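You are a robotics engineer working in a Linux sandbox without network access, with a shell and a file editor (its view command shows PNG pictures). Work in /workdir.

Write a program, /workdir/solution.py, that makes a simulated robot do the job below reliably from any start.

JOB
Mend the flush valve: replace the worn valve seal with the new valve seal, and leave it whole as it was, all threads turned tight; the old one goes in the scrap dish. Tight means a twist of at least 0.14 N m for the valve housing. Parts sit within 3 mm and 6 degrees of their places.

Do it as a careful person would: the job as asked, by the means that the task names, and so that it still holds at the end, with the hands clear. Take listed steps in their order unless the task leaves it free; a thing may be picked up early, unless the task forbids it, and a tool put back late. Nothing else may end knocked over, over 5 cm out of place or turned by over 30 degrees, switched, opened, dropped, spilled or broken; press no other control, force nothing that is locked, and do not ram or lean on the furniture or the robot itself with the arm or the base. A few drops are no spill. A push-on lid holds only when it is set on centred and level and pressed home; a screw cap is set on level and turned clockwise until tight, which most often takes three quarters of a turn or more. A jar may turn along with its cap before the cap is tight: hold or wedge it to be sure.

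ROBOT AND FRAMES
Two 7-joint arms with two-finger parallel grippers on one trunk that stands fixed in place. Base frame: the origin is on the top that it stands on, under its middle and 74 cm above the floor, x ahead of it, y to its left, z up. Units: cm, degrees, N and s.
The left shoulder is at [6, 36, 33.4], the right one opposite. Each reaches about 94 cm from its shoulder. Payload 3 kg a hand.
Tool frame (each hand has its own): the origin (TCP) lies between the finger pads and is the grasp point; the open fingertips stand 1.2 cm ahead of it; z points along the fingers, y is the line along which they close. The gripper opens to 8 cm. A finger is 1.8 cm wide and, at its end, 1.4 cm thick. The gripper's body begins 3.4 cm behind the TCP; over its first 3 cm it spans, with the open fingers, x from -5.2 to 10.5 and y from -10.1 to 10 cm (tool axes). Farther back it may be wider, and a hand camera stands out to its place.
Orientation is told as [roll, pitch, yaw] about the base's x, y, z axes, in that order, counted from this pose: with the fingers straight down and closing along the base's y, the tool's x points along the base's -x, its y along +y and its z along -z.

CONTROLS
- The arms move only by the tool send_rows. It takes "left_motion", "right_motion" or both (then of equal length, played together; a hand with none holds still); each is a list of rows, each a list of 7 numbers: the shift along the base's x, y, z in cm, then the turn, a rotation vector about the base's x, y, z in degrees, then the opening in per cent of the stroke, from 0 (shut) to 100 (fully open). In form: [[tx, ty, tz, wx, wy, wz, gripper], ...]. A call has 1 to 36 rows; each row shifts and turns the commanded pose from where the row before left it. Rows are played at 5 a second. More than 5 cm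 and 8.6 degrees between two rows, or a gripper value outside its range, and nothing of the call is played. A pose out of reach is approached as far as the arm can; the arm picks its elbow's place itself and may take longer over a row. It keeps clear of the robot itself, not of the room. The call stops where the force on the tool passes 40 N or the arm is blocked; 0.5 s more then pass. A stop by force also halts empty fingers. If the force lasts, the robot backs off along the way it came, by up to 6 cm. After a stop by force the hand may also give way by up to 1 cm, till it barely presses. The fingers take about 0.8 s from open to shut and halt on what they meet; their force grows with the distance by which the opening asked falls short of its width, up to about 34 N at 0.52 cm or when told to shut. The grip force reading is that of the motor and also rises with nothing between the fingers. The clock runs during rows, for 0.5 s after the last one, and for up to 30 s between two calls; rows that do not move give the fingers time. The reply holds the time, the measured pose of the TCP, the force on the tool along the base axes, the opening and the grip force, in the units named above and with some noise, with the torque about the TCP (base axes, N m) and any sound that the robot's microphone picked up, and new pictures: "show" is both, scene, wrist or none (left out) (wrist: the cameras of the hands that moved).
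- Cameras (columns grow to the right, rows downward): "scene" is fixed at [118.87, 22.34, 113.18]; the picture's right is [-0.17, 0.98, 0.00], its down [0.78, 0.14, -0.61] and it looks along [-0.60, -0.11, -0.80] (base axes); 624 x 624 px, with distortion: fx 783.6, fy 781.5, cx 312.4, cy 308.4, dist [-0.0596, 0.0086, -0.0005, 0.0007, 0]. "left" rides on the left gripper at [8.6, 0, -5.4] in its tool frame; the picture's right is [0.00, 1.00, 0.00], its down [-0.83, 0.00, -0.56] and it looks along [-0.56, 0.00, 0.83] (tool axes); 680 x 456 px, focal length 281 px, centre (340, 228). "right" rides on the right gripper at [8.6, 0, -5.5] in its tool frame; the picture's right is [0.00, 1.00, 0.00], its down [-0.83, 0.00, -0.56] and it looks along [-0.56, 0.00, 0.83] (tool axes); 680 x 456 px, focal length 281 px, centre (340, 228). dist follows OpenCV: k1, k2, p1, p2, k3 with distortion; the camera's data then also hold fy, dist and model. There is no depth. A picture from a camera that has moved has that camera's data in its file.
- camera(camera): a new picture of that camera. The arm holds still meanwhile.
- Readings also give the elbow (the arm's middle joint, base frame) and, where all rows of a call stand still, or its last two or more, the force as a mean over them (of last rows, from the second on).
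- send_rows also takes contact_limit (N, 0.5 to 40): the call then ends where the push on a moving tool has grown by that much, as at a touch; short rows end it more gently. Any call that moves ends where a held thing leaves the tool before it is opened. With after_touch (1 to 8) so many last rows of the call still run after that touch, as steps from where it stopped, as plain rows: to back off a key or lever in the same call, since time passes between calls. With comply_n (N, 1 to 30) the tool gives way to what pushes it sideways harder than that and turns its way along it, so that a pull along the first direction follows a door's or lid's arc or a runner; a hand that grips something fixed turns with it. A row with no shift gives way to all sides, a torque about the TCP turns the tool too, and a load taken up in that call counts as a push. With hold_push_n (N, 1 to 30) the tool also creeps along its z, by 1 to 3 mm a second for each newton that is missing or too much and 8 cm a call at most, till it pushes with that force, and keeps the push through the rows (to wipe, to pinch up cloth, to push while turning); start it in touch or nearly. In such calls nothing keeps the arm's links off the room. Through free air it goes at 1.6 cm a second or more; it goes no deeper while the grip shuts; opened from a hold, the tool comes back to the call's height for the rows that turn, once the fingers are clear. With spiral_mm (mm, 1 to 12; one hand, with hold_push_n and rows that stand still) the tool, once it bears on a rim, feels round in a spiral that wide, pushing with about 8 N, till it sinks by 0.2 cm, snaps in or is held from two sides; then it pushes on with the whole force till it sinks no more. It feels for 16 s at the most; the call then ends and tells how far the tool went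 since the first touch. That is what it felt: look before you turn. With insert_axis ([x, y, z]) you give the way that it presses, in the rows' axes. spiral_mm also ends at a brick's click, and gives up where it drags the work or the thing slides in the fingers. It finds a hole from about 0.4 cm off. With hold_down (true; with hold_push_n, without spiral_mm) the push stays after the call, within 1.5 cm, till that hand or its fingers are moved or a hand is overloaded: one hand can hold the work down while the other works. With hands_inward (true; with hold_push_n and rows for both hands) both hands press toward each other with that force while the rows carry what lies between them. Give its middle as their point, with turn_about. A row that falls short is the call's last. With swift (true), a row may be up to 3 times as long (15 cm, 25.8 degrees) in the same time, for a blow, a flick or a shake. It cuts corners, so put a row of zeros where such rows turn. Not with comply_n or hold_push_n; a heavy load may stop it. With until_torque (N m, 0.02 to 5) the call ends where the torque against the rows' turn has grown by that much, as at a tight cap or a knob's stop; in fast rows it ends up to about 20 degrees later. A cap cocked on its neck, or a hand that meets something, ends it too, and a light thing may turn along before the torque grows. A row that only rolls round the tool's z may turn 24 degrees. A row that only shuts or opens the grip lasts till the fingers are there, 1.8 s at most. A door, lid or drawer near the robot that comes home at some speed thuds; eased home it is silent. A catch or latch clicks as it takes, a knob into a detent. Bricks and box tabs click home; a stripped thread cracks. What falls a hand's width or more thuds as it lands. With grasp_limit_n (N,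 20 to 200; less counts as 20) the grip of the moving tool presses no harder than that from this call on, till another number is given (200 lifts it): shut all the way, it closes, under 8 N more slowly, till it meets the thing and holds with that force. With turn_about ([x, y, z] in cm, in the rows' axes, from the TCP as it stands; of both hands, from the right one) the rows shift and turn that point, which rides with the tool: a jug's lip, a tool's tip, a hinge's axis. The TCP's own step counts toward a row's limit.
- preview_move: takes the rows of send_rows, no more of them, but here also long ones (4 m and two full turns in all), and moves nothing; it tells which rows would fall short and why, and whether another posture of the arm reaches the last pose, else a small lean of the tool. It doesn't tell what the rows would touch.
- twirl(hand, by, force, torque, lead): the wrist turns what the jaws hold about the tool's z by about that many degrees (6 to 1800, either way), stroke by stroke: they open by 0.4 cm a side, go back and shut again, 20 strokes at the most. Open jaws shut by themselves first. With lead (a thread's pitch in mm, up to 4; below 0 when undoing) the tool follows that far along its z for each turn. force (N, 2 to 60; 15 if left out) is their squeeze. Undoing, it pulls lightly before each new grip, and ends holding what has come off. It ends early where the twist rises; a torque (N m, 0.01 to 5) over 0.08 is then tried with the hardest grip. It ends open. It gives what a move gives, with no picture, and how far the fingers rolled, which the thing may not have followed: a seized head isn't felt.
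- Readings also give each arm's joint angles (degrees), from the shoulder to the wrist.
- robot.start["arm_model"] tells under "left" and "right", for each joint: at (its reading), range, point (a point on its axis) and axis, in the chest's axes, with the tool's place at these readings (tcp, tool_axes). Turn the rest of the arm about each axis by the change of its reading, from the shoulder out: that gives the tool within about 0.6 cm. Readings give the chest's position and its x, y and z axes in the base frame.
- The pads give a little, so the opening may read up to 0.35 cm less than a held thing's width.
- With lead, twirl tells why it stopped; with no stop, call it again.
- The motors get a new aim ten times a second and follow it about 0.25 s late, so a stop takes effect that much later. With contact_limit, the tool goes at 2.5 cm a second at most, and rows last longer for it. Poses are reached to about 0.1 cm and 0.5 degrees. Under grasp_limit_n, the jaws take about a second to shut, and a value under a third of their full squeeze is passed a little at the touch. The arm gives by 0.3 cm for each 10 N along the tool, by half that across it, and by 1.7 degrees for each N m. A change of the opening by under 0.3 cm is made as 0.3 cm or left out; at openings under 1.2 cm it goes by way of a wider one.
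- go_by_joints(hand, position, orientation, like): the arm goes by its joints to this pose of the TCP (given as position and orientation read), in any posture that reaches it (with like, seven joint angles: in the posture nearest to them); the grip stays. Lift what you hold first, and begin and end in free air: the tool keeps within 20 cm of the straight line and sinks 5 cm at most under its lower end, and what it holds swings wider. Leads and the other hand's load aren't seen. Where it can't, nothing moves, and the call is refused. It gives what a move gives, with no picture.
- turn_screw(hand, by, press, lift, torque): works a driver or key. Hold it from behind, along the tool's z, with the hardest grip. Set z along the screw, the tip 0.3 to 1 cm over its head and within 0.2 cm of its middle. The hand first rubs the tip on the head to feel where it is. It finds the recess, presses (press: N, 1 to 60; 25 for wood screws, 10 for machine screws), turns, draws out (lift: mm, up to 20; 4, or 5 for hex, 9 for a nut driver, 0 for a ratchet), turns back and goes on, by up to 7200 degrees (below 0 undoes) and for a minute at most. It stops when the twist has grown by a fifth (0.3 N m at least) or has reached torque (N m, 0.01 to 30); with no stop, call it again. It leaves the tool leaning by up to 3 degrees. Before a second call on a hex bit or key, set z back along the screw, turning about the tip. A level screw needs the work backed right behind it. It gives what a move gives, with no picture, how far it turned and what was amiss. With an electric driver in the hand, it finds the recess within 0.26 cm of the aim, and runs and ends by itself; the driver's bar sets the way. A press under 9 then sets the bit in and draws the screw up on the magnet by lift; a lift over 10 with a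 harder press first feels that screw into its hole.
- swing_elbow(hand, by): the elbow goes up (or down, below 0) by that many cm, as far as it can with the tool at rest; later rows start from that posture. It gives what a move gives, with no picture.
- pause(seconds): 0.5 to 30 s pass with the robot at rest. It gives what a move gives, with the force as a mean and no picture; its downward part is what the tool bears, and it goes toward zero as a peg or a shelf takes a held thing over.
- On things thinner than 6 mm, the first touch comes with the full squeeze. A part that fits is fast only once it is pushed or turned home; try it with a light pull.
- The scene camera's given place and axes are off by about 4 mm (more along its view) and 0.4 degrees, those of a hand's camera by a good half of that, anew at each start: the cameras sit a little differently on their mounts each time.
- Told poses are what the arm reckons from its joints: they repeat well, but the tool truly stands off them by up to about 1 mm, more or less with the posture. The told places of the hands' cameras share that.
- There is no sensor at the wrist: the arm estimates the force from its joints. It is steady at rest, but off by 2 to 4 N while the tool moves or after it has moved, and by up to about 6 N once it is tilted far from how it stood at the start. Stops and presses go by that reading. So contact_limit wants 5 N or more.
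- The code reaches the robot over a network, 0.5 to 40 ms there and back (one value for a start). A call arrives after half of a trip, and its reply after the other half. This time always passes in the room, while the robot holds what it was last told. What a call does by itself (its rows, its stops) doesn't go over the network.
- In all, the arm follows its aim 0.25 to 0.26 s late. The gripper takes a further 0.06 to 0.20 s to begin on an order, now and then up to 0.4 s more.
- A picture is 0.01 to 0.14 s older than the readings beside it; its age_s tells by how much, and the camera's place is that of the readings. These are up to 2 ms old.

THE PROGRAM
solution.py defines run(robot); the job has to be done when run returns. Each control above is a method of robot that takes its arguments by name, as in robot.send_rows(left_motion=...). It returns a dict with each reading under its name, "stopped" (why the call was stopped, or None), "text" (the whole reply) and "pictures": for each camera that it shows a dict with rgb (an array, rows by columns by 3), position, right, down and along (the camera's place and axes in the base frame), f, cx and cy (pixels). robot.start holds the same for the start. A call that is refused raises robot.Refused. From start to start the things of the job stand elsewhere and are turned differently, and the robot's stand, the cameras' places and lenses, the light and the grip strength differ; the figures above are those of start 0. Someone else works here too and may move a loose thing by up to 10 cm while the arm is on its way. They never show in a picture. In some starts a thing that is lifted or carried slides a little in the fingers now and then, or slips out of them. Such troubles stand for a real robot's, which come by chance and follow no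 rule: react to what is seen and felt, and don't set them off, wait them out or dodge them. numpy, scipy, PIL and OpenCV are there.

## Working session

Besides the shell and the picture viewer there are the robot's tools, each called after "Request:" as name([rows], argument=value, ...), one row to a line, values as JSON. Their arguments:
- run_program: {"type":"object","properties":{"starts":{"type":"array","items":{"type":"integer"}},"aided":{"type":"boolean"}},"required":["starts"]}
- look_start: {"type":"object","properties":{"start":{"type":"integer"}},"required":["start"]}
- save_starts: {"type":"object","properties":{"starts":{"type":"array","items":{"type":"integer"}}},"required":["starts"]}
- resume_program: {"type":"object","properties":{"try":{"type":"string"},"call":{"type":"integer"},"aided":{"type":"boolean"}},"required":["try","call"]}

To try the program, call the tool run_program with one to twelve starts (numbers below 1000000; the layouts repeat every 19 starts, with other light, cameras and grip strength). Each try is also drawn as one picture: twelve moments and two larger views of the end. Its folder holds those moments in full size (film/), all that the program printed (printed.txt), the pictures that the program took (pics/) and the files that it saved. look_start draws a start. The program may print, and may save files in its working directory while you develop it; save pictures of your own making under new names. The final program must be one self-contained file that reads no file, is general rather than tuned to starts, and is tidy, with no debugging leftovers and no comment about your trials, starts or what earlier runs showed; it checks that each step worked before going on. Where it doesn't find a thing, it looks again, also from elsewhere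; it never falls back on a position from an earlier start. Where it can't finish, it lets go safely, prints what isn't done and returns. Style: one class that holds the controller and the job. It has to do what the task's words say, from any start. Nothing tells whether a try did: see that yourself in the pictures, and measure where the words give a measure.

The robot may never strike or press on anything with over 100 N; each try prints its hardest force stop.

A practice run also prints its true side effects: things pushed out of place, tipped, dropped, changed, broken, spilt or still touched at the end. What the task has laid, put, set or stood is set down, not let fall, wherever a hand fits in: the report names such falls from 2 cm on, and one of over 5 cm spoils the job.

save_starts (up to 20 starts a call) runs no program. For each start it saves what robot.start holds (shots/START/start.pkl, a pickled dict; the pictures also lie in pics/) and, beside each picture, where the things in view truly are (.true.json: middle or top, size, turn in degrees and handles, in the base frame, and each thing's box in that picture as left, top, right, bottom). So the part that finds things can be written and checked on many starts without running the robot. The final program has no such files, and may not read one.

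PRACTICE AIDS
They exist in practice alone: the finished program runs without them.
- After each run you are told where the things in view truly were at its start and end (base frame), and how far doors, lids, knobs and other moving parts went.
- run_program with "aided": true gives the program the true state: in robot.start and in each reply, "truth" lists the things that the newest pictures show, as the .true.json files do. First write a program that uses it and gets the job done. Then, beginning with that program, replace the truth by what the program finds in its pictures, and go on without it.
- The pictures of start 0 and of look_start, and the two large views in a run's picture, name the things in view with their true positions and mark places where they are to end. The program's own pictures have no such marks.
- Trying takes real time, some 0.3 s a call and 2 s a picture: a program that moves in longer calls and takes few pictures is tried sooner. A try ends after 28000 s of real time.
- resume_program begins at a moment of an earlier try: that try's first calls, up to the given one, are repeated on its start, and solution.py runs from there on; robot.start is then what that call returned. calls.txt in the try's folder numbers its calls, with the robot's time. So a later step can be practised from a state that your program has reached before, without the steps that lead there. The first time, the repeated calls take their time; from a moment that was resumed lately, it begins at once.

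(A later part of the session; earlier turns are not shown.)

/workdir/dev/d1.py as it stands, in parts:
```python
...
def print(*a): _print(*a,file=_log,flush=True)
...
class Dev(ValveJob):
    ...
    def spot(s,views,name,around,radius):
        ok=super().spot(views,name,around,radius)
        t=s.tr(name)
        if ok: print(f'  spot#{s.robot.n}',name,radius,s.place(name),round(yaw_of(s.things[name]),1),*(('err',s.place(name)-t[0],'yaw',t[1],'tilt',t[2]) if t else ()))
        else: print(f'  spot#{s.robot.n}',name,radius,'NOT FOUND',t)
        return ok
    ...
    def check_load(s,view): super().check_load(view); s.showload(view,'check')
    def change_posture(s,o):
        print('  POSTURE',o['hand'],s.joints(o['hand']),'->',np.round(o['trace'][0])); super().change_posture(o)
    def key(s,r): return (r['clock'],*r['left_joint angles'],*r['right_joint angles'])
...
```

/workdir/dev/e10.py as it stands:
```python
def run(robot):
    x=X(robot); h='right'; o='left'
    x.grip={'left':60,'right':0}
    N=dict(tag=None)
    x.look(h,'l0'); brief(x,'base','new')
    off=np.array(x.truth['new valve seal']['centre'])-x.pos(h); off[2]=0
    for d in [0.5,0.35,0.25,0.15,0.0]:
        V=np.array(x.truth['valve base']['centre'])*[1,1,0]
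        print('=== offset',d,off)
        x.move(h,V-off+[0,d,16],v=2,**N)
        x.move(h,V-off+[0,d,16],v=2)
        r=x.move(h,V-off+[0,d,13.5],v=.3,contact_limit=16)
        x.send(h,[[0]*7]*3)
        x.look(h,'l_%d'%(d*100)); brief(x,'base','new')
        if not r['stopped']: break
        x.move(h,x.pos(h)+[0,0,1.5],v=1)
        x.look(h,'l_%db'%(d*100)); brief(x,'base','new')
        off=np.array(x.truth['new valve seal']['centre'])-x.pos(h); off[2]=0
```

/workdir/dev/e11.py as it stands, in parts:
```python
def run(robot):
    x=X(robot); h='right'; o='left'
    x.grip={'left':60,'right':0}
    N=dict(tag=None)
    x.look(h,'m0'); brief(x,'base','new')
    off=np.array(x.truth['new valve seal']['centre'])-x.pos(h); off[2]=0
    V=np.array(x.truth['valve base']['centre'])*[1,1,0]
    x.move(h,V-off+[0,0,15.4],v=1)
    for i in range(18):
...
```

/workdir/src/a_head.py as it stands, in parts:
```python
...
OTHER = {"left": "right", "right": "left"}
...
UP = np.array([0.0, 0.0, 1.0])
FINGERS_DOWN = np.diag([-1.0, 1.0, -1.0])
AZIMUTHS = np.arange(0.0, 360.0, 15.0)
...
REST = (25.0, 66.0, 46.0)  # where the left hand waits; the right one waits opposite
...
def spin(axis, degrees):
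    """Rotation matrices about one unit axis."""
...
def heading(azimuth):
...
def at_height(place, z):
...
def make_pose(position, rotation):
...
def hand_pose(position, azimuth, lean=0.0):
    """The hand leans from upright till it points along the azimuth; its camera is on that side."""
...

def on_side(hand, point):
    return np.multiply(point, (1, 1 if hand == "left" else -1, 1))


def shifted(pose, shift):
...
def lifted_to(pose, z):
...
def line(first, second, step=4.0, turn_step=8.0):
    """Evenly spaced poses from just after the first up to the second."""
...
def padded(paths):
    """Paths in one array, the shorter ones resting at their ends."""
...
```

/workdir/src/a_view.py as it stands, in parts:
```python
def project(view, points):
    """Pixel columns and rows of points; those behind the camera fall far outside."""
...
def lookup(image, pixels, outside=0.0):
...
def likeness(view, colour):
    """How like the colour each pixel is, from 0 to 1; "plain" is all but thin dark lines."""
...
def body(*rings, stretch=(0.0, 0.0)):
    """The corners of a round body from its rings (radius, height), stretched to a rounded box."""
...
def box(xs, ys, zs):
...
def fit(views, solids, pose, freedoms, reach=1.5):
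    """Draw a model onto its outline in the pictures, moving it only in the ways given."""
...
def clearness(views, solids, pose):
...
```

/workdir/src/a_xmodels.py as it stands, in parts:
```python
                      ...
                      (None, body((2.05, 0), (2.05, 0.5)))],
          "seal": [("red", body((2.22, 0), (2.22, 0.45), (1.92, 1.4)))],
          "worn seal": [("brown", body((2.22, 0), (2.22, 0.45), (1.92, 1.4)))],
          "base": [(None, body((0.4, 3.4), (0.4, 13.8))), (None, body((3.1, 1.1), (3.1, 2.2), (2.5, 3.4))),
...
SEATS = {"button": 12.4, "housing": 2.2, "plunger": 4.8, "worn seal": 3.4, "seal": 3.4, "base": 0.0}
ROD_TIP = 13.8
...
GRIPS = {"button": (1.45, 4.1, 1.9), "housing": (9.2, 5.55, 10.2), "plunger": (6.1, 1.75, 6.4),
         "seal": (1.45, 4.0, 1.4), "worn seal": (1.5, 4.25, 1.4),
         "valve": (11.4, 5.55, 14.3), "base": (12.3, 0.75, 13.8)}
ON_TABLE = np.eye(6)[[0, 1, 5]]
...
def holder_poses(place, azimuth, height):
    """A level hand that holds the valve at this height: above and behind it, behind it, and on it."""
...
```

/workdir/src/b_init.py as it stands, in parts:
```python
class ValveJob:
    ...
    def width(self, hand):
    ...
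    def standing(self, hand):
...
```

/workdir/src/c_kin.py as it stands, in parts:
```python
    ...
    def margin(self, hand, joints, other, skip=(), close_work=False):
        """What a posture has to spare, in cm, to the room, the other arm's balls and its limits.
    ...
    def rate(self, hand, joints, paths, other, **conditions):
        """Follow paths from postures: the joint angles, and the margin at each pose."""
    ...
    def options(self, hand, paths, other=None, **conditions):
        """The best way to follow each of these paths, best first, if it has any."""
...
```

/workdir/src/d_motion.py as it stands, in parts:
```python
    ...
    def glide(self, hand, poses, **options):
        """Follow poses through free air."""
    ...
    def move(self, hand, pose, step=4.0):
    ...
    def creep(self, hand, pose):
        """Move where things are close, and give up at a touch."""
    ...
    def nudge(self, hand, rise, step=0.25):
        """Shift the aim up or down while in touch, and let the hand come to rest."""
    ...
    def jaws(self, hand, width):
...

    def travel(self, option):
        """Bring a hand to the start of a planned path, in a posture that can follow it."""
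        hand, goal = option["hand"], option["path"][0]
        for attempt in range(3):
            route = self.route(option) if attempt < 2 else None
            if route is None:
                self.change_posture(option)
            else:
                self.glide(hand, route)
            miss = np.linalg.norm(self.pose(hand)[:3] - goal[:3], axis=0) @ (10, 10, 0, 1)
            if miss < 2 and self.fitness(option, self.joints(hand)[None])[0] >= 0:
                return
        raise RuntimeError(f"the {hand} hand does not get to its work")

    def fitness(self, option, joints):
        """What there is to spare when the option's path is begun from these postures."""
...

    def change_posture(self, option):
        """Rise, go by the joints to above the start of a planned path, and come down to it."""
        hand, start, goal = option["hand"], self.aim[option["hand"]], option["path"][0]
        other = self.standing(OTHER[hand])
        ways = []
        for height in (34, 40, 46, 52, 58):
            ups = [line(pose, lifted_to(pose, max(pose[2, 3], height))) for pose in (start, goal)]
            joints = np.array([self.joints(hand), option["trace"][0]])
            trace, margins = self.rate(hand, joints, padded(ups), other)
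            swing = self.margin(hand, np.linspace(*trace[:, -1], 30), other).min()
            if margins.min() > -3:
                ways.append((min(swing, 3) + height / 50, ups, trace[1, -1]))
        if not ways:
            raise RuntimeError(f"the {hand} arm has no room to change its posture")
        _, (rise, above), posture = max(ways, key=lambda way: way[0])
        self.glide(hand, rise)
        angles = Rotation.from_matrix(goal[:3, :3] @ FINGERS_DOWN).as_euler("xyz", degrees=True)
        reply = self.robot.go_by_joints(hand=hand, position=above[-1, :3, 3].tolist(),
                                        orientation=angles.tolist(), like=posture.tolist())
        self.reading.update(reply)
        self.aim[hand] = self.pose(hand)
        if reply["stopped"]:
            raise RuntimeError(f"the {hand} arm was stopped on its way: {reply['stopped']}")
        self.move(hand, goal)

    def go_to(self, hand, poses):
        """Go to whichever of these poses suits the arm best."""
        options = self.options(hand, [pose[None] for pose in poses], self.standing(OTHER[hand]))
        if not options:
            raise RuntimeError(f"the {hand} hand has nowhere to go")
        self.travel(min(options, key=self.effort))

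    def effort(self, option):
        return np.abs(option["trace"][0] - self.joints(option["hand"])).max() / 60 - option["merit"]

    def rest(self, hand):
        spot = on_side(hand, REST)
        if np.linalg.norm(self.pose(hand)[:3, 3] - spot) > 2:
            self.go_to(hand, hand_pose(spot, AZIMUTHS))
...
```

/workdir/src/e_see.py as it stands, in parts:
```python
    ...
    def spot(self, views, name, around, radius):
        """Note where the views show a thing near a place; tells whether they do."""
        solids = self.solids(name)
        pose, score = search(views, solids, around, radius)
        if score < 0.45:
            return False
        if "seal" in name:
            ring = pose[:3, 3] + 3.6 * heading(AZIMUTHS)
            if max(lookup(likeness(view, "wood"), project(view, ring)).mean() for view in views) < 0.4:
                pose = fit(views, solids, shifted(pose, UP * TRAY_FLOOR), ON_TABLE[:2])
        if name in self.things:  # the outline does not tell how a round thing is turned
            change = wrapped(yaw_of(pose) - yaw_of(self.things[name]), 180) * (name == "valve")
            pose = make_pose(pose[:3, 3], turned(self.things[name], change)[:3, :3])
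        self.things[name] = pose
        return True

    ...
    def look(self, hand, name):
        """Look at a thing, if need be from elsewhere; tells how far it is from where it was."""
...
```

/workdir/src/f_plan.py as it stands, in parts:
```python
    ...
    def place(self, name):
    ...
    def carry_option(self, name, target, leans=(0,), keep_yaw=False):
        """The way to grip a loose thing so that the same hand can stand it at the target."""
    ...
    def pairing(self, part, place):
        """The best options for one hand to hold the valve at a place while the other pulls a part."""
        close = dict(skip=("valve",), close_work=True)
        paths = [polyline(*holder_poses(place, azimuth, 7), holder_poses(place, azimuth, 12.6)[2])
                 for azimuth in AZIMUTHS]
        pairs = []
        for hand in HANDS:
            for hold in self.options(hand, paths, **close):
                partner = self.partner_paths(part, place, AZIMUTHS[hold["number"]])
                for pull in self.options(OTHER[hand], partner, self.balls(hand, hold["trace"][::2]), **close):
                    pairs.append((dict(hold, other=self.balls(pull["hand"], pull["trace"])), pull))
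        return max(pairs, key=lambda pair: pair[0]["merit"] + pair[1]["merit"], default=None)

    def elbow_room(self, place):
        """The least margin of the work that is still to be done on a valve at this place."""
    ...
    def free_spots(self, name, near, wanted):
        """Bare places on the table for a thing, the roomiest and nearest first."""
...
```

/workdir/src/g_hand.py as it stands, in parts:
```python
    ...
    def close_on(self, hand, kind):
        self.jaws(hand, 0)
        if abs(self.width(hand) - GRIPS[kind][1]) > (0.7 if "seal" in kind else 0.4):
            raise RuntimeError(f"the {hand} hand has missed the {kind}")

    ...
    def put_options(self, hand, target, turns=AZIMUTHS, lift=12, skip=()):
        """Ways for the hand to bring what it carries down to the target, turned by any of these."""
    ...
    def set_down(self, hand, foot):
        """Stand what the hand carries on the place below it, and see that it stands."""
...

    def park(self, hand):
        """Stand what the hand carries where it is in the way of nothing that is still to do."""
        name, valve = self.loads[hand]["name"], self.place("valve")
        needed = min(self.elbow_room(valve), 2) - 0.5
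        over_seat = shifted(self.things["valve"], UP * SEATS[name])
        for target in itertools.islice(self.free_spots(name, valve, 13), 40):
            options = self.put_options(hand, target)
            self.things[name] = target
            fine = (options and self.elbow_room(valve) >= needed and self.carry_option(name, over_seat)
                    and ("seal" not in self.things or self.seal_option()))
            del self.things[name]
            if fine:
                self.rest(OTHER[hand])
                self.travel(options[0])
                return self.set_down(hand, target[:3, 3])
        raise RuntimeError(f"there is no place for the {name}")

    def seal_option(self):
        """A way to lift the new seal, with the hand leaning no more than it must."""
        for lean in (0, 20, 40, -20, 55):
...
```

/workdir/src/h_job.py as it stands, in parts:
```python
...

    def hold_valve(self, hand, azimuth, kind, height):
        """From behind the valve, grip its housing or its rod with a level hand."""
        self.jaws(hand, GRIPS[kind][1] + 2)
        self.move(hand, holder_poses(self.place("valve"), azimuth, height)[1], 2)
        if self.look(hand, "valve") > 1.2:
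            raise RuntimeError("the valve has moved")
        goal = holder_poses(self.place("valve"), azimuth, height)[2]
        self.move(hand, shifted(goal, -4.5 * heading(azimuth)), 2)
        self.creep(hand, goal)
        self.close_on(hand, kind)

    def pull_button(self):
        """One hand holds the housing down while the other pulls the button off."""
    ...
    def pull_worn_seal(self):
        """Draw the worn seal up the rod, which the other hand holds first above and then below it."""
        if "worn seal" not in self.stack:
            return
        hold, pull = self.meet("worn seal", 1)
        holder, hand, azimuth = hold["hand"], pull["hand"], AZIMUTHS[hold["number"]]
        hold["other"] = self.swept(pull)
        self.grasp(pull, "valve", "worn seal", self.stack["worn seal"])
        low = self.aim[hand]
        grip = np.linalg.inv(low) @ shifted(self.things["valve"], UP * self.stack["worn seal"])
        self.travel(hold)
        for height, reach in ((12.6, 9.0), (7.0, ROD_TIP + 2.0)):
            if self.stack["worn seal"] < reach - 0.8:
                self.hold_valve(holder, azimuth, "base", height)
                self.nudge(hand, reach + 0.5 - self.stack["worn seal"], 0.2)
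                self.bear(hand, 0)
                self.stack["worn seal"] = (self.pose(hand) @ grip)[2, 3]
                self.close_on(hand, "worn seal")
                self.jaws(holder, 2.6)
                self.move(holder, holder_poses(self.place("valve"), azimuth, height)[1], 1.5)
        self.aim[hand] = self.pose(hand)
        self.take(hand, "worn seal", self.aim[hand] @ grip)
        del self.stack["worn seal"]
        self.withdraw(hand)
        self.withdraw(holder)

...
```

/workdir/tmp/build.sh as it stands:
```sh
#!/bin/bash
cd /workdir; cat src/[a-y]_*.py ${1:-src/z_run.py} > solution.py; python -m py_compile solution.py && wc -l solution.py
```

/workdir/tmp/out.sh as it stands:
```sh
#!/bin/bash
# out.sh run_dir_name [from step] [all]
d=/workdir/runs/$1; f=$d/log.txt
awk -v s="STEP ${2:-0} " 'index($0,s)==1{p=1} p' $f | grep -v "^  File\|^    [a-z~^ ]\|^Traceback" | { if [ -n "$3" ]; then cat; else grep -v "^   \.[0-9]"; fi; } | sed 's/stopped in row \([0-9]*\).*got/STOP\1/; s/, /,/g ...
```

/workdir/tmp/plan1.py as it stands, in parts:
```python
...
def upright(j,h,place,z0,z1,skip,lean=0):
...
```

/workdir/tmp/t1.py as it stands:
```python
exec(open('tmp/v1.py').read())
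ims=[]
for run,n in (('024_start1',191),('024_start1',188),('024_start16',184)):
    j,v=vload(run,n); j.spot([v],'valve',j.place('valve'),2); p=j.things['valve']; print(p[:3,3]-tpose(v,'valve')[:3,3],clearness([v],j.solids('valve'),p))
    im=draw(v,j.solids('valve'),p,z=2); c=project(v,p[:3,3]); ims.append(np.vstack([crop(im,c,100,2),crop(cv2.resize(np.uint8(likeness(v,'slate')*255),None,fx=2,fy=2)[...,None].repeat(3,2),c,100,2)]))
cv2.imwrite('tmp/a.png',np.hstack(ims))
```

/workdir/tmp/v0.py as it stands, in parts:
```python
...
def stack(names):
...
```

View /workdir/tmp/a.png

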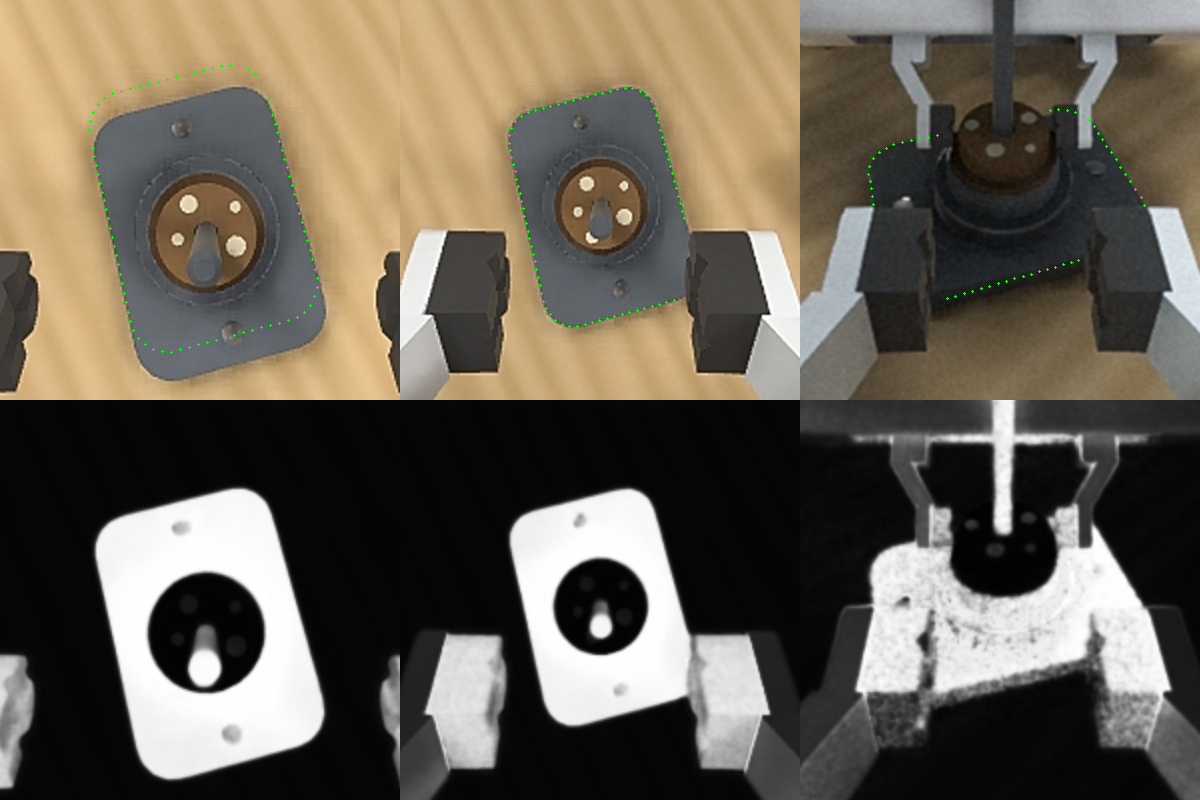

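```bash
cd /workdir; cat > tmp/ed.py <<'EOF'
def rep(p,a,b,n=1):
    p='/workdir/'+(p if '/' in p else 'src/'+p+'.py'); s=open(p).read()
    assert s.count(a)>=1,('missing',p,a[:60])
    assert n!=1 or s.count(a)==1,('twice',p,a[:60])
    open(p,'w').write(s.replace(a,b))
def redo(p,name,b):
    """replace a whole function/method"""
    import re
    p='/workdir/src/'+p+'.py'; s=open(p).read()
    m=re.search(r'^( *)def '+name+r'\(.*?(?=^\1?(?:def |class |# -----)|^[A-Z_]+ = |\Z)',s,re.S|re.M); assert m,name
    ind=m.group(1); start=m.start()
    lines=s[start:].split('\n'); k=1
    while k<len(lines) and (not lines[k].strip() or lines[k].startswith(ind+' ')): k+=1
    while not lines[k-1].strip(): k-=1
    new=s[:start]+(b.strip('\n')+'\n' if b.strip() else '')+'\n'.join(lines[k+(0 if b.strip() else 1):])
    open(p,'w').write(new)
EOF
python - <<'EOF'
import sys; sys.path.insert(0,'tmp')
from ed import *
redo('a_view','search','''
def search(views, solids, guess, radius):
    """The pose in which an upright model best shows within a radius of a guess, and how well."""
    offsets = np.arange(-radius, radius + 0.1, 0.8)
    grid = guess[:3, 3] + box(offsets, offsets, (0,))
    shares = np.zeros((len(views), len(grid)))
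    coloured = [(colour, corners) for colour, corners in solids if colour]
    for (share, view), (colour, corners) in itertools.product(zip(shares, views), coloured):
        inner = corners.mean(0) + (corners[::7] - corners.mean(0)) * (0.5, 0.5, 0.7)
        image = likeness(view, colour) * (view["hidden"] == 0)
        share += lookup(image, project(view, grid[:, None] + inner)).mean(1) / len(coloured)
    scores = ndimage.gaussian_filter(np.sort(shares, 0)[-2:].mean(0).reshape(len(offsets), -1), 1.2)
    peaks = np.flatnonzero((scores == ndimage.maximum_filter(scores, 5)) & (scores > 0.5 * scores.max()))
    angular = any(np.ptp(np.hypot(*corners[:36, :2].T)) > 0.1 for _, corners in solids)
    freedoms = ON_TABLE[:2 + angular]
    seeds = [(views[-2:], guess)]
    for peak in peaks[np.argsort(-scores.ravel()[peaks])][:5]:
        best = [views[i] for i in np.argsort(-shares[:, peak])[:2]]
        seeds += [(best, make_pose(grid[peak], spin(UP, yaw))) for yaw in (0, 45, 90, 135)[:1 + 3 * angular]]
    fits = [(best, fit(best, solids, pose, freedoms)) for best, pose in seeds]
    best, pose = max(fits, key=lambda found: clearness(found[0], solids, found[1]))
    pose = fit(best, solids, pose, freedoms, 0.7)
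    return pose, clearness(best, solids, pose)
''')
rep('e_see','''        pose, score = search(views, solids, around, radius)
''','''        guess = make_pose(at_height(around, 0), self.things.get(name, np.eye(4))[:3, :3])
        pose, score = search(views, solids, guess, radius)
''')
redo('d_motion','travel','''
    def travel(self, option):
        """Bring a hand to the start of a planned path, in a posture that can follow it."""
        hand, goal = option["hand"], option["path"][0]
        for attempt in range(4):
            route = self.route(option) if attempt != 2 else None
            if route is not None:
                self.glide(hand, route)
            elif not self.change_posture(option):
                self.unwind(hand)
            miss = np.linalg.norm(self.pose(hand)[:3] - goal[:3], axis=0) @ (10, 10, 0, 1)
            if miss < 2 and self.fitness(option, self.joints(hand)[None])[0] >= 0:
                return
        raise RuntimeError(f"the {hand} hand does not get to its work")
''')
redo('d_motion','change_posture','''
    def change_posture(self, option):
        """Rise, go by the joints to above the start of a planned path, and come down to it."""
        hand, start, goal = option["hand"], self.aim[option["hand"]], option["path"][0]
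        other = self.standing(OTHER[hand])
        ways = []
        for height in (34, 40, 46, 52, 58):
            ups = [line(pose, lifted_to(pose, max(pose[2, 3], height))) for pose in (start, goal)]
            joints = np.array([self.joints(hand), option["trace"][0]])
            trace, margins = self.rate(hand, joints, padded(ups), other)
            swing = self.margin(hand, np.linspace(*trace[:, -1], 30), other).min()
            if margins.min() > -3 and swing > -3:
                ways.append((min(swing, 3) + height / 50, ups[0][-1], ups[1][-1], trace[1, -1]))
        for _, risen, above, posture in sorted(ways, key=lambda way: -way[0])[:2]:
            self.move(hand, risen)
            try:
                reply = self.robot.go_by_joints(hand=hand, position=above[:3, 3].tolist(),
                                                orientation=roll_pitch_yaw(above), like=posture.tolist())
            except self.robot.Refused:
                continue
            self.reading.update(reply)
            self.aim[hand] = self.pose(hand)
            if reply["stopped"]:
                raise RuntimeError(f"the {hand} arm was stopped on its way: {reply['stopped']}")
            self.move(hand, goal)
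            return True
        return False

    def unwind(self, hand):
        """Bring an arm into an easy posture, high up and with the hand upright."""
        poses = np.concatenate([hand_pose(on_side(hand, spot), AZIMUTHS) for spot in ((45, 30, 46), REST)])
        for option in self.options(hand, poses[:, None], self.standing(OTHER[hand]))[:12:2]:
            route = self.route(option)
            if route is not None:
                self.glide(hand, route)
            if np.abs(self.joints(hand) - option["trace"][0]).max() < 30 or self.change_posture(option):
                return
''')
rep('a_head','''def on_side(hand''','''def roll_pitch_yaw(pose):
    """The orientation of a hand as the robot tells it."""
    turn = pose[:3, :3] @ FINGERS_DOWN
    yaw = np.degrees(np.arctan2(turn[1, 0], turn[0, 0]))
    rest = spin(UP, -yaw) @ turn
    return [*np.degrees(np.arctan2(-rest[[1, 2], [2, 0]], rest[[1, 0], [1, 0]])).tolist(), float(yaw)]


def on_side(hand''')
redo('g_hand','park','''
    def park(self, hand):
        """Stand what the hand carries where it is in the way of nothing that is still to do."""
        name, valve = self.loads[hand]["name"], self.place("valve")
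        needed = min(self.elbow_room(valve), 2) - 0.5
        over_seat = shifted(self.things["valve"], UP * SEATS[name])
        spots = [(self.effort(options[0]) + rank / 20, target, options[0])
                 for rank, target in enumerate(itertools.islice(self.free_spots(name, valve, 13), 40))
                 if (options := self.put_options(hand, target, AZIMUTHS[::2]))]
        for _, target, option in sorted(spots, key=lambda spot: spot[0]):
            self.things[name] = target
            fine = (self.elbow_room(valve) >= needed and self.carry_option(name, over_seat)
                    and ("seal" not in self.things or self.seal_option()))
            del self.things[name]
            if fine:
                self.travel(option)
                return self.set_down(hand, target[:3, 3])
        raise RuntimeError(f"there is no place for the {name}")
''')
rep('g_hand','''        if abs(self.width(hand) - GRIPS[kind][1]) > (0.7 if "seal" in kind else 0.4):''','''        if abs(self.width(hand) - GRIPS[kind][1]) > (0.65 if "seal" in kind else 0.4):''')
rep('a_xmodels','"worn seal": (1.5, 4.25, 1.4)','"worn seal": (1.5, 4.0, 1.4)')
rep('a_xmodels','''body((2.22, 0), (2.22, 0.45), (1.92, 1.4)))],
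          "worn''','''body((2.22, 0), (2.22, 0.45), (1.92, 1.4)))],
          "worn''')
redo('h_job','hold_valve','''
    def hold_valve(self, hand, azimuth, kind, height):
        """From behind the valve, grip its housing or its rod with a level hand."""
        self.jaws(hand, GRIPS[kind][1] + 2)
        self.move(hand, holder_poses(self.place("valve"), azimuth, height)[1], 2)
        if kind == "housing" and self.look(hand, "valve") > 1.2:
            raise RuntimeError("the valve has moved")
        goal = holder_poses(self.place("valve"), azimuth, height)[2]
        self.move(hand, shifted(goal, -4.5 * heading(azimuth)), 2)
        self.creep(hand, goal)
        self.close_on(hand, kind)
''')
rep('h_job','''        low = self.aim[hand]
        grip = np.linalg.inv(low) @ shifted(self.things["valve"], UP * self.stack["worn seal"])
        self.travel(hold)
        for height, reach in ((12.6, 9.0), (7.0, ROD_TIP + 2.0)):
            if self.stack["worn seal"] < reach - 0.8:
                self.hold_valve(holder, azimuth, "base", height)
                self.nudge(hand, reach + 0.5 - self.stack["worn seal"], 0.2)
''','''        grip = np.linalg.inv(self.pose(hand)) @ shifted(self.things["valve"], UP * self.stack["worn seal"])
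        self.travel(hold)
        for height, reach in ((ROD_TIP - 0.9, 8.9), (7.0, ROD_TIP + 2.5)):
            if self.stack["worn seal"] < reach - 0.6:
                self.hold_valve(holder, azimuth, "base", height)
                self.nudge(hand, reach - self.stack["worn seal"], 0.2)
''')
rep('h_job','self.jaws(holder, 2.6)','self.jaws(holder, 1.6)')
rep('f_plan','holder_poses(place, azimuth, 12.6)[2]','holder_poses(place, azimuth, 12.9)[2]')
rep('dev/d1.py','super().change_posture(o)','ok=super().change_posture(o); print("  ->",ok,s.joints(o["hand"])); return ok')
EOF
cat > tmp/t2.py <<'EOF'
exec(open('tmp/v1.py').read())
for az,l in((10,0),(100,45),(-160,90),(30,90),(200,-20),(77,89.9)):
    p=hand_pose([0,0,0],az,l); o=roll_pitch_yaw(p); print(np.round(o,1),np.abs(Rotation.from_euler('xyz',o,degrees=True).as_matrix()@FINGERS_DOWN-p[:3,:3]).max().round(6))
EOF
python tmp/t2.py; python tmp/t1.py; tmp/build.sh dev/d1.py
```

```text
[  -0.   -0. -170.] 0.0
[  0.  45. -80.] 0.0
[ 0. 90. 20.] 0.0
[   0.   90. -150.] 0.0
[  0. -20.  20.] 0.0
[   0.    89.9 -103. ] 0.0
[-0.18 -0.08  0.  ] 0.94009036
[-0.18 -0.1   0.  ] 0.9377023
[-0.46  0.25  0.  ] 0.6525325
1516 solution.py
```

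Request:
resume_program(try="runs/024_start16", call=169, aided=true)

```text
start 16: the program ran to its end; ended at 438 s after 70 calls; force stops 0; side effects: fv seal is still touched; picture: runs/025_start16/film.png
truly, at the start (base frame, cm): valve base middle [49.8, -15.3, 6.9], turned 46.0 degrees; new valve seal middle [39.6, -35.1, 1.1], turned 62.0 degrees; valve housing middle [49.8, -15.3, 7.3], turned 46.0 degrees; flush button middle [49.8, -15.3, 13.4], turned 46.0 degrees; scrap dish top [46.8, 24.8, 0.4], turned -105.0 degrees; spares tray middle [39.6, -35.1, 0.6], turned 62.0 degrees; scrap dish middle [46.8, 24.8, 1.1], turned 75.0 degrees; valve leaflet middle [22.7, 5.3, 13.3], turned 97.0 degrees
truly, at the end (base frame, cm): valve base middle [50.9, -15.7, 6.9], turned 55.0 degrees; new valve seal middle [50.9, -15.7, 13.3], turned 126.0 degrees; valve plunger middle [60.1, -45.1, 3.2], turned 1.0 degrees; valve float middle [60.1, -45.1, 1.8], turned 0.0 degrees; valve housing middle [44.9, 6.0, 5.1], turned 35.0 degrees; flush button middle [57.0, 3.1, 1.0], turned 60.0 degrees; worn valve seal middle [47.6, 24.5, 1.1], turned -95.0 degrees; scrap dish top [46.8, 24.8, 0.4], turned -105.0 degrees; spares tray middle [39.6, -35.2, 0.6], turned 62.0 degrees; valve leaflet middle [22.7, 5.3, 13.3], turned 97.0 degrees; scrap dish middle [46.8, 24.8, 1.1], turned 75.0 degrees
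put the new seal on      ~~~~^^
  File "solution.py", line 1365, in fit_seal
    self.thread_on(hand, 11.0, 26)
    ~~~~~~~~~~~~~~^^^^^^^^^^^^^^^^
  File "solution.py", line 1353, in thread_on
    raise RuntimeError(f"the {self.loads[hand]['name']} does not go on the rod")
RuntimeError: the seal does not go on the rod
```

```bash
cd /workdir; tmp/out.sh 025_start16 4 | head -12;  W=330 tmp/out.sh 025_start16 6 all
```

```text
STEP 4 pull the worn seal off call 169 t 285.8
 spot#173 valve 2 [ 51.2 -15.34 0. ] 52.9 err [-0. -0.14 0. ] yaw 53.0 tilt 0
 spot#176 valve 2 [ 51.21 -15.38 0. ] 53.0 err [ 0.01 -0.18 0. ] yaw 53.0 tilt 0
STEP 5 lay the worn seal in the scrap dish call 204 t 363.1
 check#207 worn seal [46.62 24.81 12.38] up [-0. -0.] err [ 0.22 -0.09 -0.02] yaw -104 -95.0 tilt 0
 spot#207 dish 2 [46.75 24.91 0. ] 75.4 err [-0.05 0.11 0. ] yaw 75.0 tilt 0
 check#208 worn seal [46.62 24.81 12.38] up [-0. -0.] err [ 0.22 -0.09 -0.02] yaw -104 -95.0 tilt 0
 spot#214 worn seal 2 [47.63 24.56 0.4 ] -104.7 err [0.03 0.06 0. ] yaw -95.0 tilt 0
STEP 6 put the new seal on call 214 t 384.9
 spot#217 seal 2 [ 39.48 -35.17 0.4 ] 0.0 err [-0.12 -0.07 0. ] yaw 62.0 tilt 0
 spot#220 seal 2 [ 39.48 -35.16 0.4 ] 0.0 err [-0.12 -0.06 0. ] yaw 62.0 tilt 0
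 learn#225 seal [ 39.41 -35.21 0.4 ] up [0. 0.] err [-0.19 -0.01 0. ] yaw 0 61.0 tilt 0
STEP 6 put the new seal on call 214 t 384.9
 .215 390s l 20 p[25.04,65.96,46.07] o[-0.3,0.1,-0.1] f[0.5,-1.5,1.2] tz-0.09 w5.85 
 .216 394s r 17 p[39.6,-35.08,13.83] o[0.0,0.2,-15.0] f[-0.1,0.3,0.8] tz0.1 w1.62 
 spot#217 seal 2 [ 39.48 -35.17 0.4 ] 0.0 err [-0.12 -0.07 0. ] yaw 62.0 tilt 0
 .218 395s r 2 p[39.6,-35.09,13.83] o[0.1,0.1,-15.0] f[-0.1,0.2,0.7] tz0.11 w6.22 
 .219 397s r 6 p[39.51,-35.24,4.78] o[0.0,0.1,-15.0] f[-0.8,1.7,-0.6] tz0.0 w6.22 
 spot#220 seal 2 [ 39.48 -35.16 0.4 ] 0.0 err [-0.12 -0.06 0. ] yaw 62.0 tilt 0
 .221 398s r 2 p[39.48,-35.2,3.81] o[-0.2,-0.3,-15.0] f[0.0,1.0,-1.3] tz0.04 w6.22 
 .222 400s r 5 {'contact_limit': 8} p[39.45,-35.1,2.45] o[0.1,0.1,-15.0] f[0.7,0.9,-1.1] tz0.0 w6.22 
 .223 401s r 4 {'contact_limit': 7} p[39.47,-35.17,1.88] o[0.1,0.1,-15.0] f[0.8,1.7,-0.1] tz-0.02 w6.22 
 .224 402s r 2 p[39.46,-35.16,1.87] o[0.1,0.1,-15.0] f[0.5,1.8,0.0] tz-0.01 w3.62 
 learn#225 seal [ 39.41 -35.21 0.4 ] up [0. 0.] err [-0.19 -0.01 0. ] yaw 0 61.0 tilt 0
 .226 404s r 7 p[39.45,-35.17,13.87] o[0.1,-0.1,-15.0] f[0.0,-0.2,0.1] tz-0.01 w3.62 
 .227 408s r 13 p[51.23,-15.28,19.51] o[0.0,0.0,52.7] f[0.3,1.1,-0.4] tz-0.01 w3.62 
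 check#228 seal [ 51.24 -15.29 18.09] up [-0.01 -0.01] err [-0.06 -0.09 0.09] yaw 68 128.0 tilt 0
 spot#228 valve 2 [ 51.23 -15.37 0. ] 56.4 err [0.03 0.03 0. ] yaw 56.0 tilt 0
 .229 410s r 7 p[51.22,-15.33,16.78] o[0.0,1.0,53.2] f[-0.1,0.0,0.2] tz0.03 w3.62 
 .230 411s r 3 p[51.23,-15.36,16.09] o[0.0,1.0,53.2] f[-0.5,-0.1,-0.1] tz0.03 w3.62 
 .231 412s r 2 p[51.21,-15.37,15.66] o[0.5,1.0,53.2] f[1.3,-0.3,-0.1] tz-0.03 w3.62 
 .232 416s r 26 {'contact_limit': 26} p[51.35,-15.38,14.26] o[0.2,0.6,52.9] f[0.4,-0.3,-0.4] tz-0.05 w4.3 STOP18
 .233 417s r 3 p[51.21,-15.41,14.27] o[0.2,0.6,52.9] f[0.3,0.3,0.3] tz-0.03 w4.3 
 .234 434s r 3 {'hold_push_n': 9,'spiral_mm': 5} p[50.97,-15.84,14.1] o[0.3,0.5,52.8] f[0.9,0.3,7.3] tz0.05 w4.3 the right tool went since the first touch: [-0.29,-0.44,-0.17]
 .235 436s r 16 {'contact_limit': 26} p[50.94,-15.8,13.94] o[0.1,0.1,52.8] f[0.0,0.8,-0.2] tz0.01 w4.3 STOP9
 .236 438s r 3 p[50.83,-15.8,13.97] o[0.4,0.7,52.9] f[-0.9,0.4,0.3] tz0.06 w4.3 
RuntimeError: the seal does not go on the rod

239 437.7 s camera
```

```bash
cd /workdir; for d in runs/01[0-5]_start16; do cmp -s <(tail -n 12 $d/solution.py) <(tail -n 12 dev/e10.py) && echo e10 $d;  cmp -s <(tail -n 12 $d/solution.py) <(tail -n 12 dev/e11.py) && echo e11 $d; cmp -s <(tail -n 12 $d/solution.py) <(tail -n 12 dev/e12.py) && echo e12 $d; done; tail -n 13 dev/e11.py | cut -c1-200;  for d in runs/01[12]_start16; do echo $d; grep -v "^     \[" $d/printed.txt | sed 's/stopped in row \([0-9]*\).*got/STOP\1/' | sed 's/\[[^]]*\]$//' | cut -c1-170 | head -48; done
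```

```text
e10 runs/012_start16
e11 runs/013_start16
e12 runs/014_start16
    x=X(robot); h='right'; o='left'
    x.grip={'left':60,'right':0}
    N=dict(tag=None)
    x.look(h,'m0'); brief(x,'base','new')
    off=np.array(x.truth['new valve seal']['centre'])-x.pos(h); off[2]=0
    V=np.array(x.truth['valve base']['centre'])*[1,1,0]
    x.move(h,V-off+[0,0,15.4],v=1)
    for i in range(18):
        r=x.send(h,[[0,0,-.125,0,0,0,0]]*2+[[0]*7]*2)
        if i%4==3: x.look(h,'m1_%d'%i); brief(x,'base','new')
        if r['stopped']: break
    x.look(h,'m2'); brief(x,'base','new')
    x.jaw(h,70,tag='jaw'); x.move(h,x.pos(h)+[0,0,8]); x.look(h,'m3'); brief(x,'base','new')
runs/011_start16
move t 238.5 stop None [49.67, -15.66, 10.44] [0.2, 44.7, -100.0] [0.3, -3.3, -8.9] [0.15, -0.16, 0.03] 4.25 39.1 
send t 239.7 stop None [49.67, -15.72, 10.34] [0.1, 44.8, -100.0] [-1.4, -0.8, -4.4] [0.14, -0.17, 0.08] 4.25 39.1 
jaw t 240.8 stop None [49.87, -14.61, 12.64] [173.3, 89.8, -107.0] [1.5, 0.3, 1.5] [0.51, -0.3, 0.1] 2.42 0.0 
move t 243.7 stop None [50.78, -9.17, 12.53] [172.3, 89.9, -108.0] [0.6, -1.4, 2.1] [0.58, -0.21, 0.08] 2.42 0.1 
move t 245.2 stop None [50.82, -9.1, 7.01] [-178.7, 89.8, -99.0] [0.6, 1.3, 3.2] [0.53, -0.09, 0.19] 2.42 0.1 
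   T base [49.8, -15.0, 7.1] y48.0 t0 [0.2, 14.1] | seal [49.8, -15.0, 9.5] y45.0 t1 
move t 248.2 stop None [50.0, -14.47, 7.02] [171.8, 89.8, -108.5] [2.7, -0.3, 1.7] [0.63, -0.2, -0.17] 2.42 0.1 
jaw t 249.5 stop None [49.97, -14.47, 7.01] [-156.8, 89.8, -77.1] [1.3, 0.0, 1.8] [0.6, -0.22, -0.24] 0.75 39.3 
send t 250.8 stop None [49.76, -15.73, 10.73] [0.2, 44.7, -100.1] [1.3, -3.9, -8.9] [0.07, -0.22, 0.0] 4.25 38.4 
send t 252.2 stop None [49.76, -15.72, 11.22] [0.1, 44.7, -100.1] [0.5, -3.8, -9.2] [0.02, -0.29, -0.07] 4.25 38.4 
send t 253.5 stop None [49.75, -15.73, 11.75] [0.1, 44.7, -100.1] [0.2, -2.8, -9.1] [0.06, -0.33, -0.08] 4.25 39.3 
send t 254.8 stop None [49.77, -15.71, 12.23] [0.1, 44.7, -100.1] [0.8, -2.9, -9.3] [-0.05, -0.31, -0.01] 4.25 38.8 
send t 256.1 stop None [49.74, -15.73, 12.69] [0.1, 44.7, -100.1] [1.6, -2.5, -8.2] [-0.07, -0.18, 0.05] 4.25 39.1 
send t 257.4 stop None [49.75, -15.73, 13.22] [0.1, 44.7, -100.1] [1.4, -3.1, -8.6] [0.04, -0.19, 0.04] 4.25 39.0 
send t 258.8 stop None [49.75, -15.71, 13.75] [0.1, 44.7, -100.1] [2.2, -2.6, -7.7] [0.01, -0.11, 0.11] 4.25 39.0 
send t 260.1 stop None [49.72, -15.69, 14.17] [0.1, 44.7, -100.1] [1.3, -3.2, -8.7] [0.09, -0.18, 0.08] 4.25 38.9 
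send t 261.4 stop None [49.7, -15.69, 14.72] [0.2, 44.7, -100.0] [1.5, -3.1, -8.5] [0.07, -0.15, 0.09] 4.25 39.3 
send t 262.7 stop None [49.68, -15.71, 15.33] [0.2, 44.8, -100.0] [2.7, -1.4, -4.7] [0.12, -0.04, 0.2] 4.25 38.9 
send t 264.0 stop None [49.65, -15.73, 15.93] [0.2, 44.9, -100.0] [1.8, -1.2, -0.8] [0.19, -0.04, 0.22] 4.25 39.3 
send t 265.4 stop None [49.66, -15.75, 16.43] [0.2, 44.9, -100.0] [1.1, -1.4, -0.6] [0.21, -0.07, 0.13] 4.25 39.1 
   T base [49.9, -15.0, 7.1] y49.0 t0 [0.1, 14.0] | seal [49.8, -15.0, 15.6] y45.0 t1 
move t 277.6 stop None [46.83, 24.29, 19.81] [0.2, 45.1, -99.9] [0.8, -1.5, 0.0] [0.05, -0.09, 0.19] 4.25 38.9 
move t 280.8 stop None [46.64, 24.35, 4.97] [0.2, 45.1, -99.9] [-1.0, -0.9, 0.7] [0.09, -0.19, 0.04] 4.25 38.4 
move t 284.8 stop STOP18 [46.72, 24.37, 1.96] [0.2, 45.1, -99.9] [-0.5, -1.6, 1.3] [0.12, -0.14, 0.2] 4.25 39.2 
   T seal [46.9, 25.1, 1.1] y45.0 t0 [0.4, 1.8] | dish [46.8, 24.8, 1.1] y75.0 t0 
move t 288.8 stop None [46.67, 24.25, 20.07] [0.2, 45.1, -99.9] [0.5, -1.1, 0.3] [0.01, -0.08, 0.06] 5.55 0.1 
   T seal [46.9, 25.1, 1.1] y45.0 t0 [0.4, 1.8] | dish [46.8, 24.8, 1.1] y75.0 t0 
move t 299.2 stop None [39.61, -35.0, 1.75] [0.1, 0.0, -0.3] [-0.9, 1.2, -1.1] [-0.06, -0.13, 0.01] 6.35 0.0 
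jaw t 301.0 stop None [39.61, -35.0, 1.75] [0.1, 0.0, -0.3] [-1.1, 1.2, -0.9] [-0.08, -0.15, 0.01] 3.58 35.1 
   T seal [39.2, -35.1, 19.4] y74.0 t0 
move t 305.7 stop None [49.84, -15.1, 20.08] [-0.1, 0.2, 0.0] [0.2, 0.1, -1.0] [0.0, 0.08, -0.03] 3.58 34.8 
   T base [49.9, -15.0, 6.9] y49.0 t0 [0.0, 13.8] | seal [49.4, -15.1, 19.4] y74.0 t1 
runs/012_start16
   T base [49.9, -15.0, 6.9] y49.0 t0 [0.0, 13.8] | seal [49.4, -15.1, 19.4] y74.0 t1 
=== offset 0.5 
move t 308.1 stop None [50.29, -14.49, 16.05] [-0.1, 0.2, 0.1] [-0.5, 0.2, -0.1] [0.05, -0.05, 0.03] 3.55 34.5 
move t 310.0 stop STOP7 [50.41, -14.5, 15.12] [-0.1, 0.3, 0.0] [-0.2, 0.0, 1.1] [0.1, -0.03, 0.06] 3.58 34.4 
send t 311.1 stop None [50.34, -14.56, 15.13] [-0.1, 0.2, 0.1] [-0.3, -0.2, 0.4] [0.14, -0.04, 0.05] 3.58 34.6 
   T base [50.0, -15.0, 6.9] y49.0 t0 [0.0, 13.8] | seal [50.0, -14.6, 14.5] y74.0 t1 
move t 312.3 stop None [50.32, -14.58, 16.6] [-0.1, 0.2, 0.1] [-1.3, -0.3, -0.5] [0.08, -0.22, -0.11] 3.58 34.6 
   T base [50.0, -15.0, 6.9] y49.0 t0 [0.0, 13.8] | seal [49.9, -14.6, 16.0] y74.0 t1 
=== offset 0.35 
move t 314.2 stop None [50.42, -14.62, 16.01] [-0.1, 0.2, 0.1] [-1.5, 0.8, 0.8] [-0.05, -0.22, 0.01] 3.58 34.4 
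move t 316.1 stop STOP7 [50.52, -14.57, 15.13] [-0.1, 0.2, 0.0] [-0.2, 0.2, 1.3] [0.02, 0.01, 0.01] 3.58 34.5 
send t 317.2 stop None [50.4, -14.59, 15.12] [-0.1, 0.2, 0.1] [-0.5, 0.4, 0.1] [0.01, 0.01, 0.01] 3.58 34.8 
   T base [50.0, -14.9, 6.9] y49.0 t0 [0.0, 13.8] | seal [50.0, -14.6, 14.5] y74.0 t1 
move t 318.4 stop None [50.4, -14.6, 16.61] [-0.1, 0.2, 0.1] [0.3, -0.2, -0.4] [0.06, 0.09, -0.12] 3.58 34.1 
   T base [50.0, -14.9, 6.9] y49.0 t0 [0.0, 13.8] | seal [50.0, -14.6, 16.0] y74.0 t1 
=== offset 0.25 
move t 320.3 stop None [50.4, -14.63, 16.0] [-0.1, 0.2, 0.1] [0.4, -0.5, 0.4] [0.07, 0.07, 0.03] 3.58 34.3 
move t 322.2 stop STOP7 [50.43, -14.69, 14.85] [-0.3, 0.2, 0.0] [-0.3, -1.5, -1.3] [0.16, -0.06, -0.01] 4.17 39.6 
send t 323.4 stop None [50.39, -14.7, 14.88] [-0.2, 0.1, 0.0] [-0.5, -1.8, -2.2] [0.21, -0.04, -0.05] 4.28 38.7 
   T base [50.0, -14.8, 6.9] y49.0 t0 [0.0, 13.8] | seal [50.0, -14.7, 14.3] y74.0 t1 
move t 324.6 stop None [50.4, -14.72, 16.38] [-0.2, 0.1, 0.0] [-0.5, -0.9, -0.5] [0.08, 0.01, -0.16] 4.28 39.0 
   T base [50.0, -14.8, 6.9] y49.0 t0 [0.0, 13.8] | seal [50.0, -14.7, 15.8] y74.0 t1 
=== offset 0.15 
move t 326.4 stop None [50.41, -14.64, 16.05] [-0.2, 0.1, 0.0] [-0.7, -0.6, -0.4] [0.03, -0.04, -0.03] 4.28 39.3 
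move t 328.5 stop STOP8 [50.46, -14.6, 14.85] [-0.2, 0.1, 0.0] [0.3, -1.0, 0.7] [0.09, 0.01, -0.03] 4.28 39.0 
send t 329.7 stop None [50.46, -14.6, 14.85] [-0.2, 0.1, 0.0] [0.1, -1.3, 0.0] [0.1, -0.01, -0.02] 4.28 38.9 
   T base [50.1, -14.7, 6.9] y49.0 t0 [0.0, 13.8] | seal [50.1, -14.6, 14.2] y74.0 t1 
move t 331.0 stop None [50.41, -14.67, 16.34] [-0.2, 0.1, 0.0] [-0.5, -0.2, -0.6] [0.03, -0.01, -0.1] 4.28 39.1 
   T base [49.9, -14.8, 6.9] y50.0 t0 [0.0, 13.8] | seal [50.0, -14.7, 15.7] y74.0 t1 
=== offset 0.0 
move t 332.9 stop None [50.28, -14.77, 15.99] [-0.2, 0.1, 0.0] [0.0, -0.3, -0.4] [0.05, 0.01, 0.03] 4.28 39.1 
move t 335.1 stop STOP8 [50.34, -14.75, 14.81] [-0.1, 0.1, 0.0] [0.7, -0.5, -0.6] [0.11, -0.11, 0.07] 4.28 39.5 
send t 336.2 stop None [50.33, -14.75, 14.81] [-0.2, 0.1, 0.0] [0.3, -0.7, -0.9] [0.11, -0.11, 0.08] 4.28 38.7 
   T base [50.0, -14.8, 6.9] y50.0 t0 [0.0, 13.8] | seal [49.9, -14.8, 14.2] y74.0 t1 
move t 337.4 stop None [50.24, -14.79, 16.32] [-0.2, 0.1, 0.0] [-0.5, -0.7, -0.6] [0.07, -0.05, -0.05] 4.28 38.9 
   T base [49.8, -14.9, 6.9] y50.0 t0 [0.0, 13.8] | seal [49.9, -14.8, 15.7] y74.0 t1 
```

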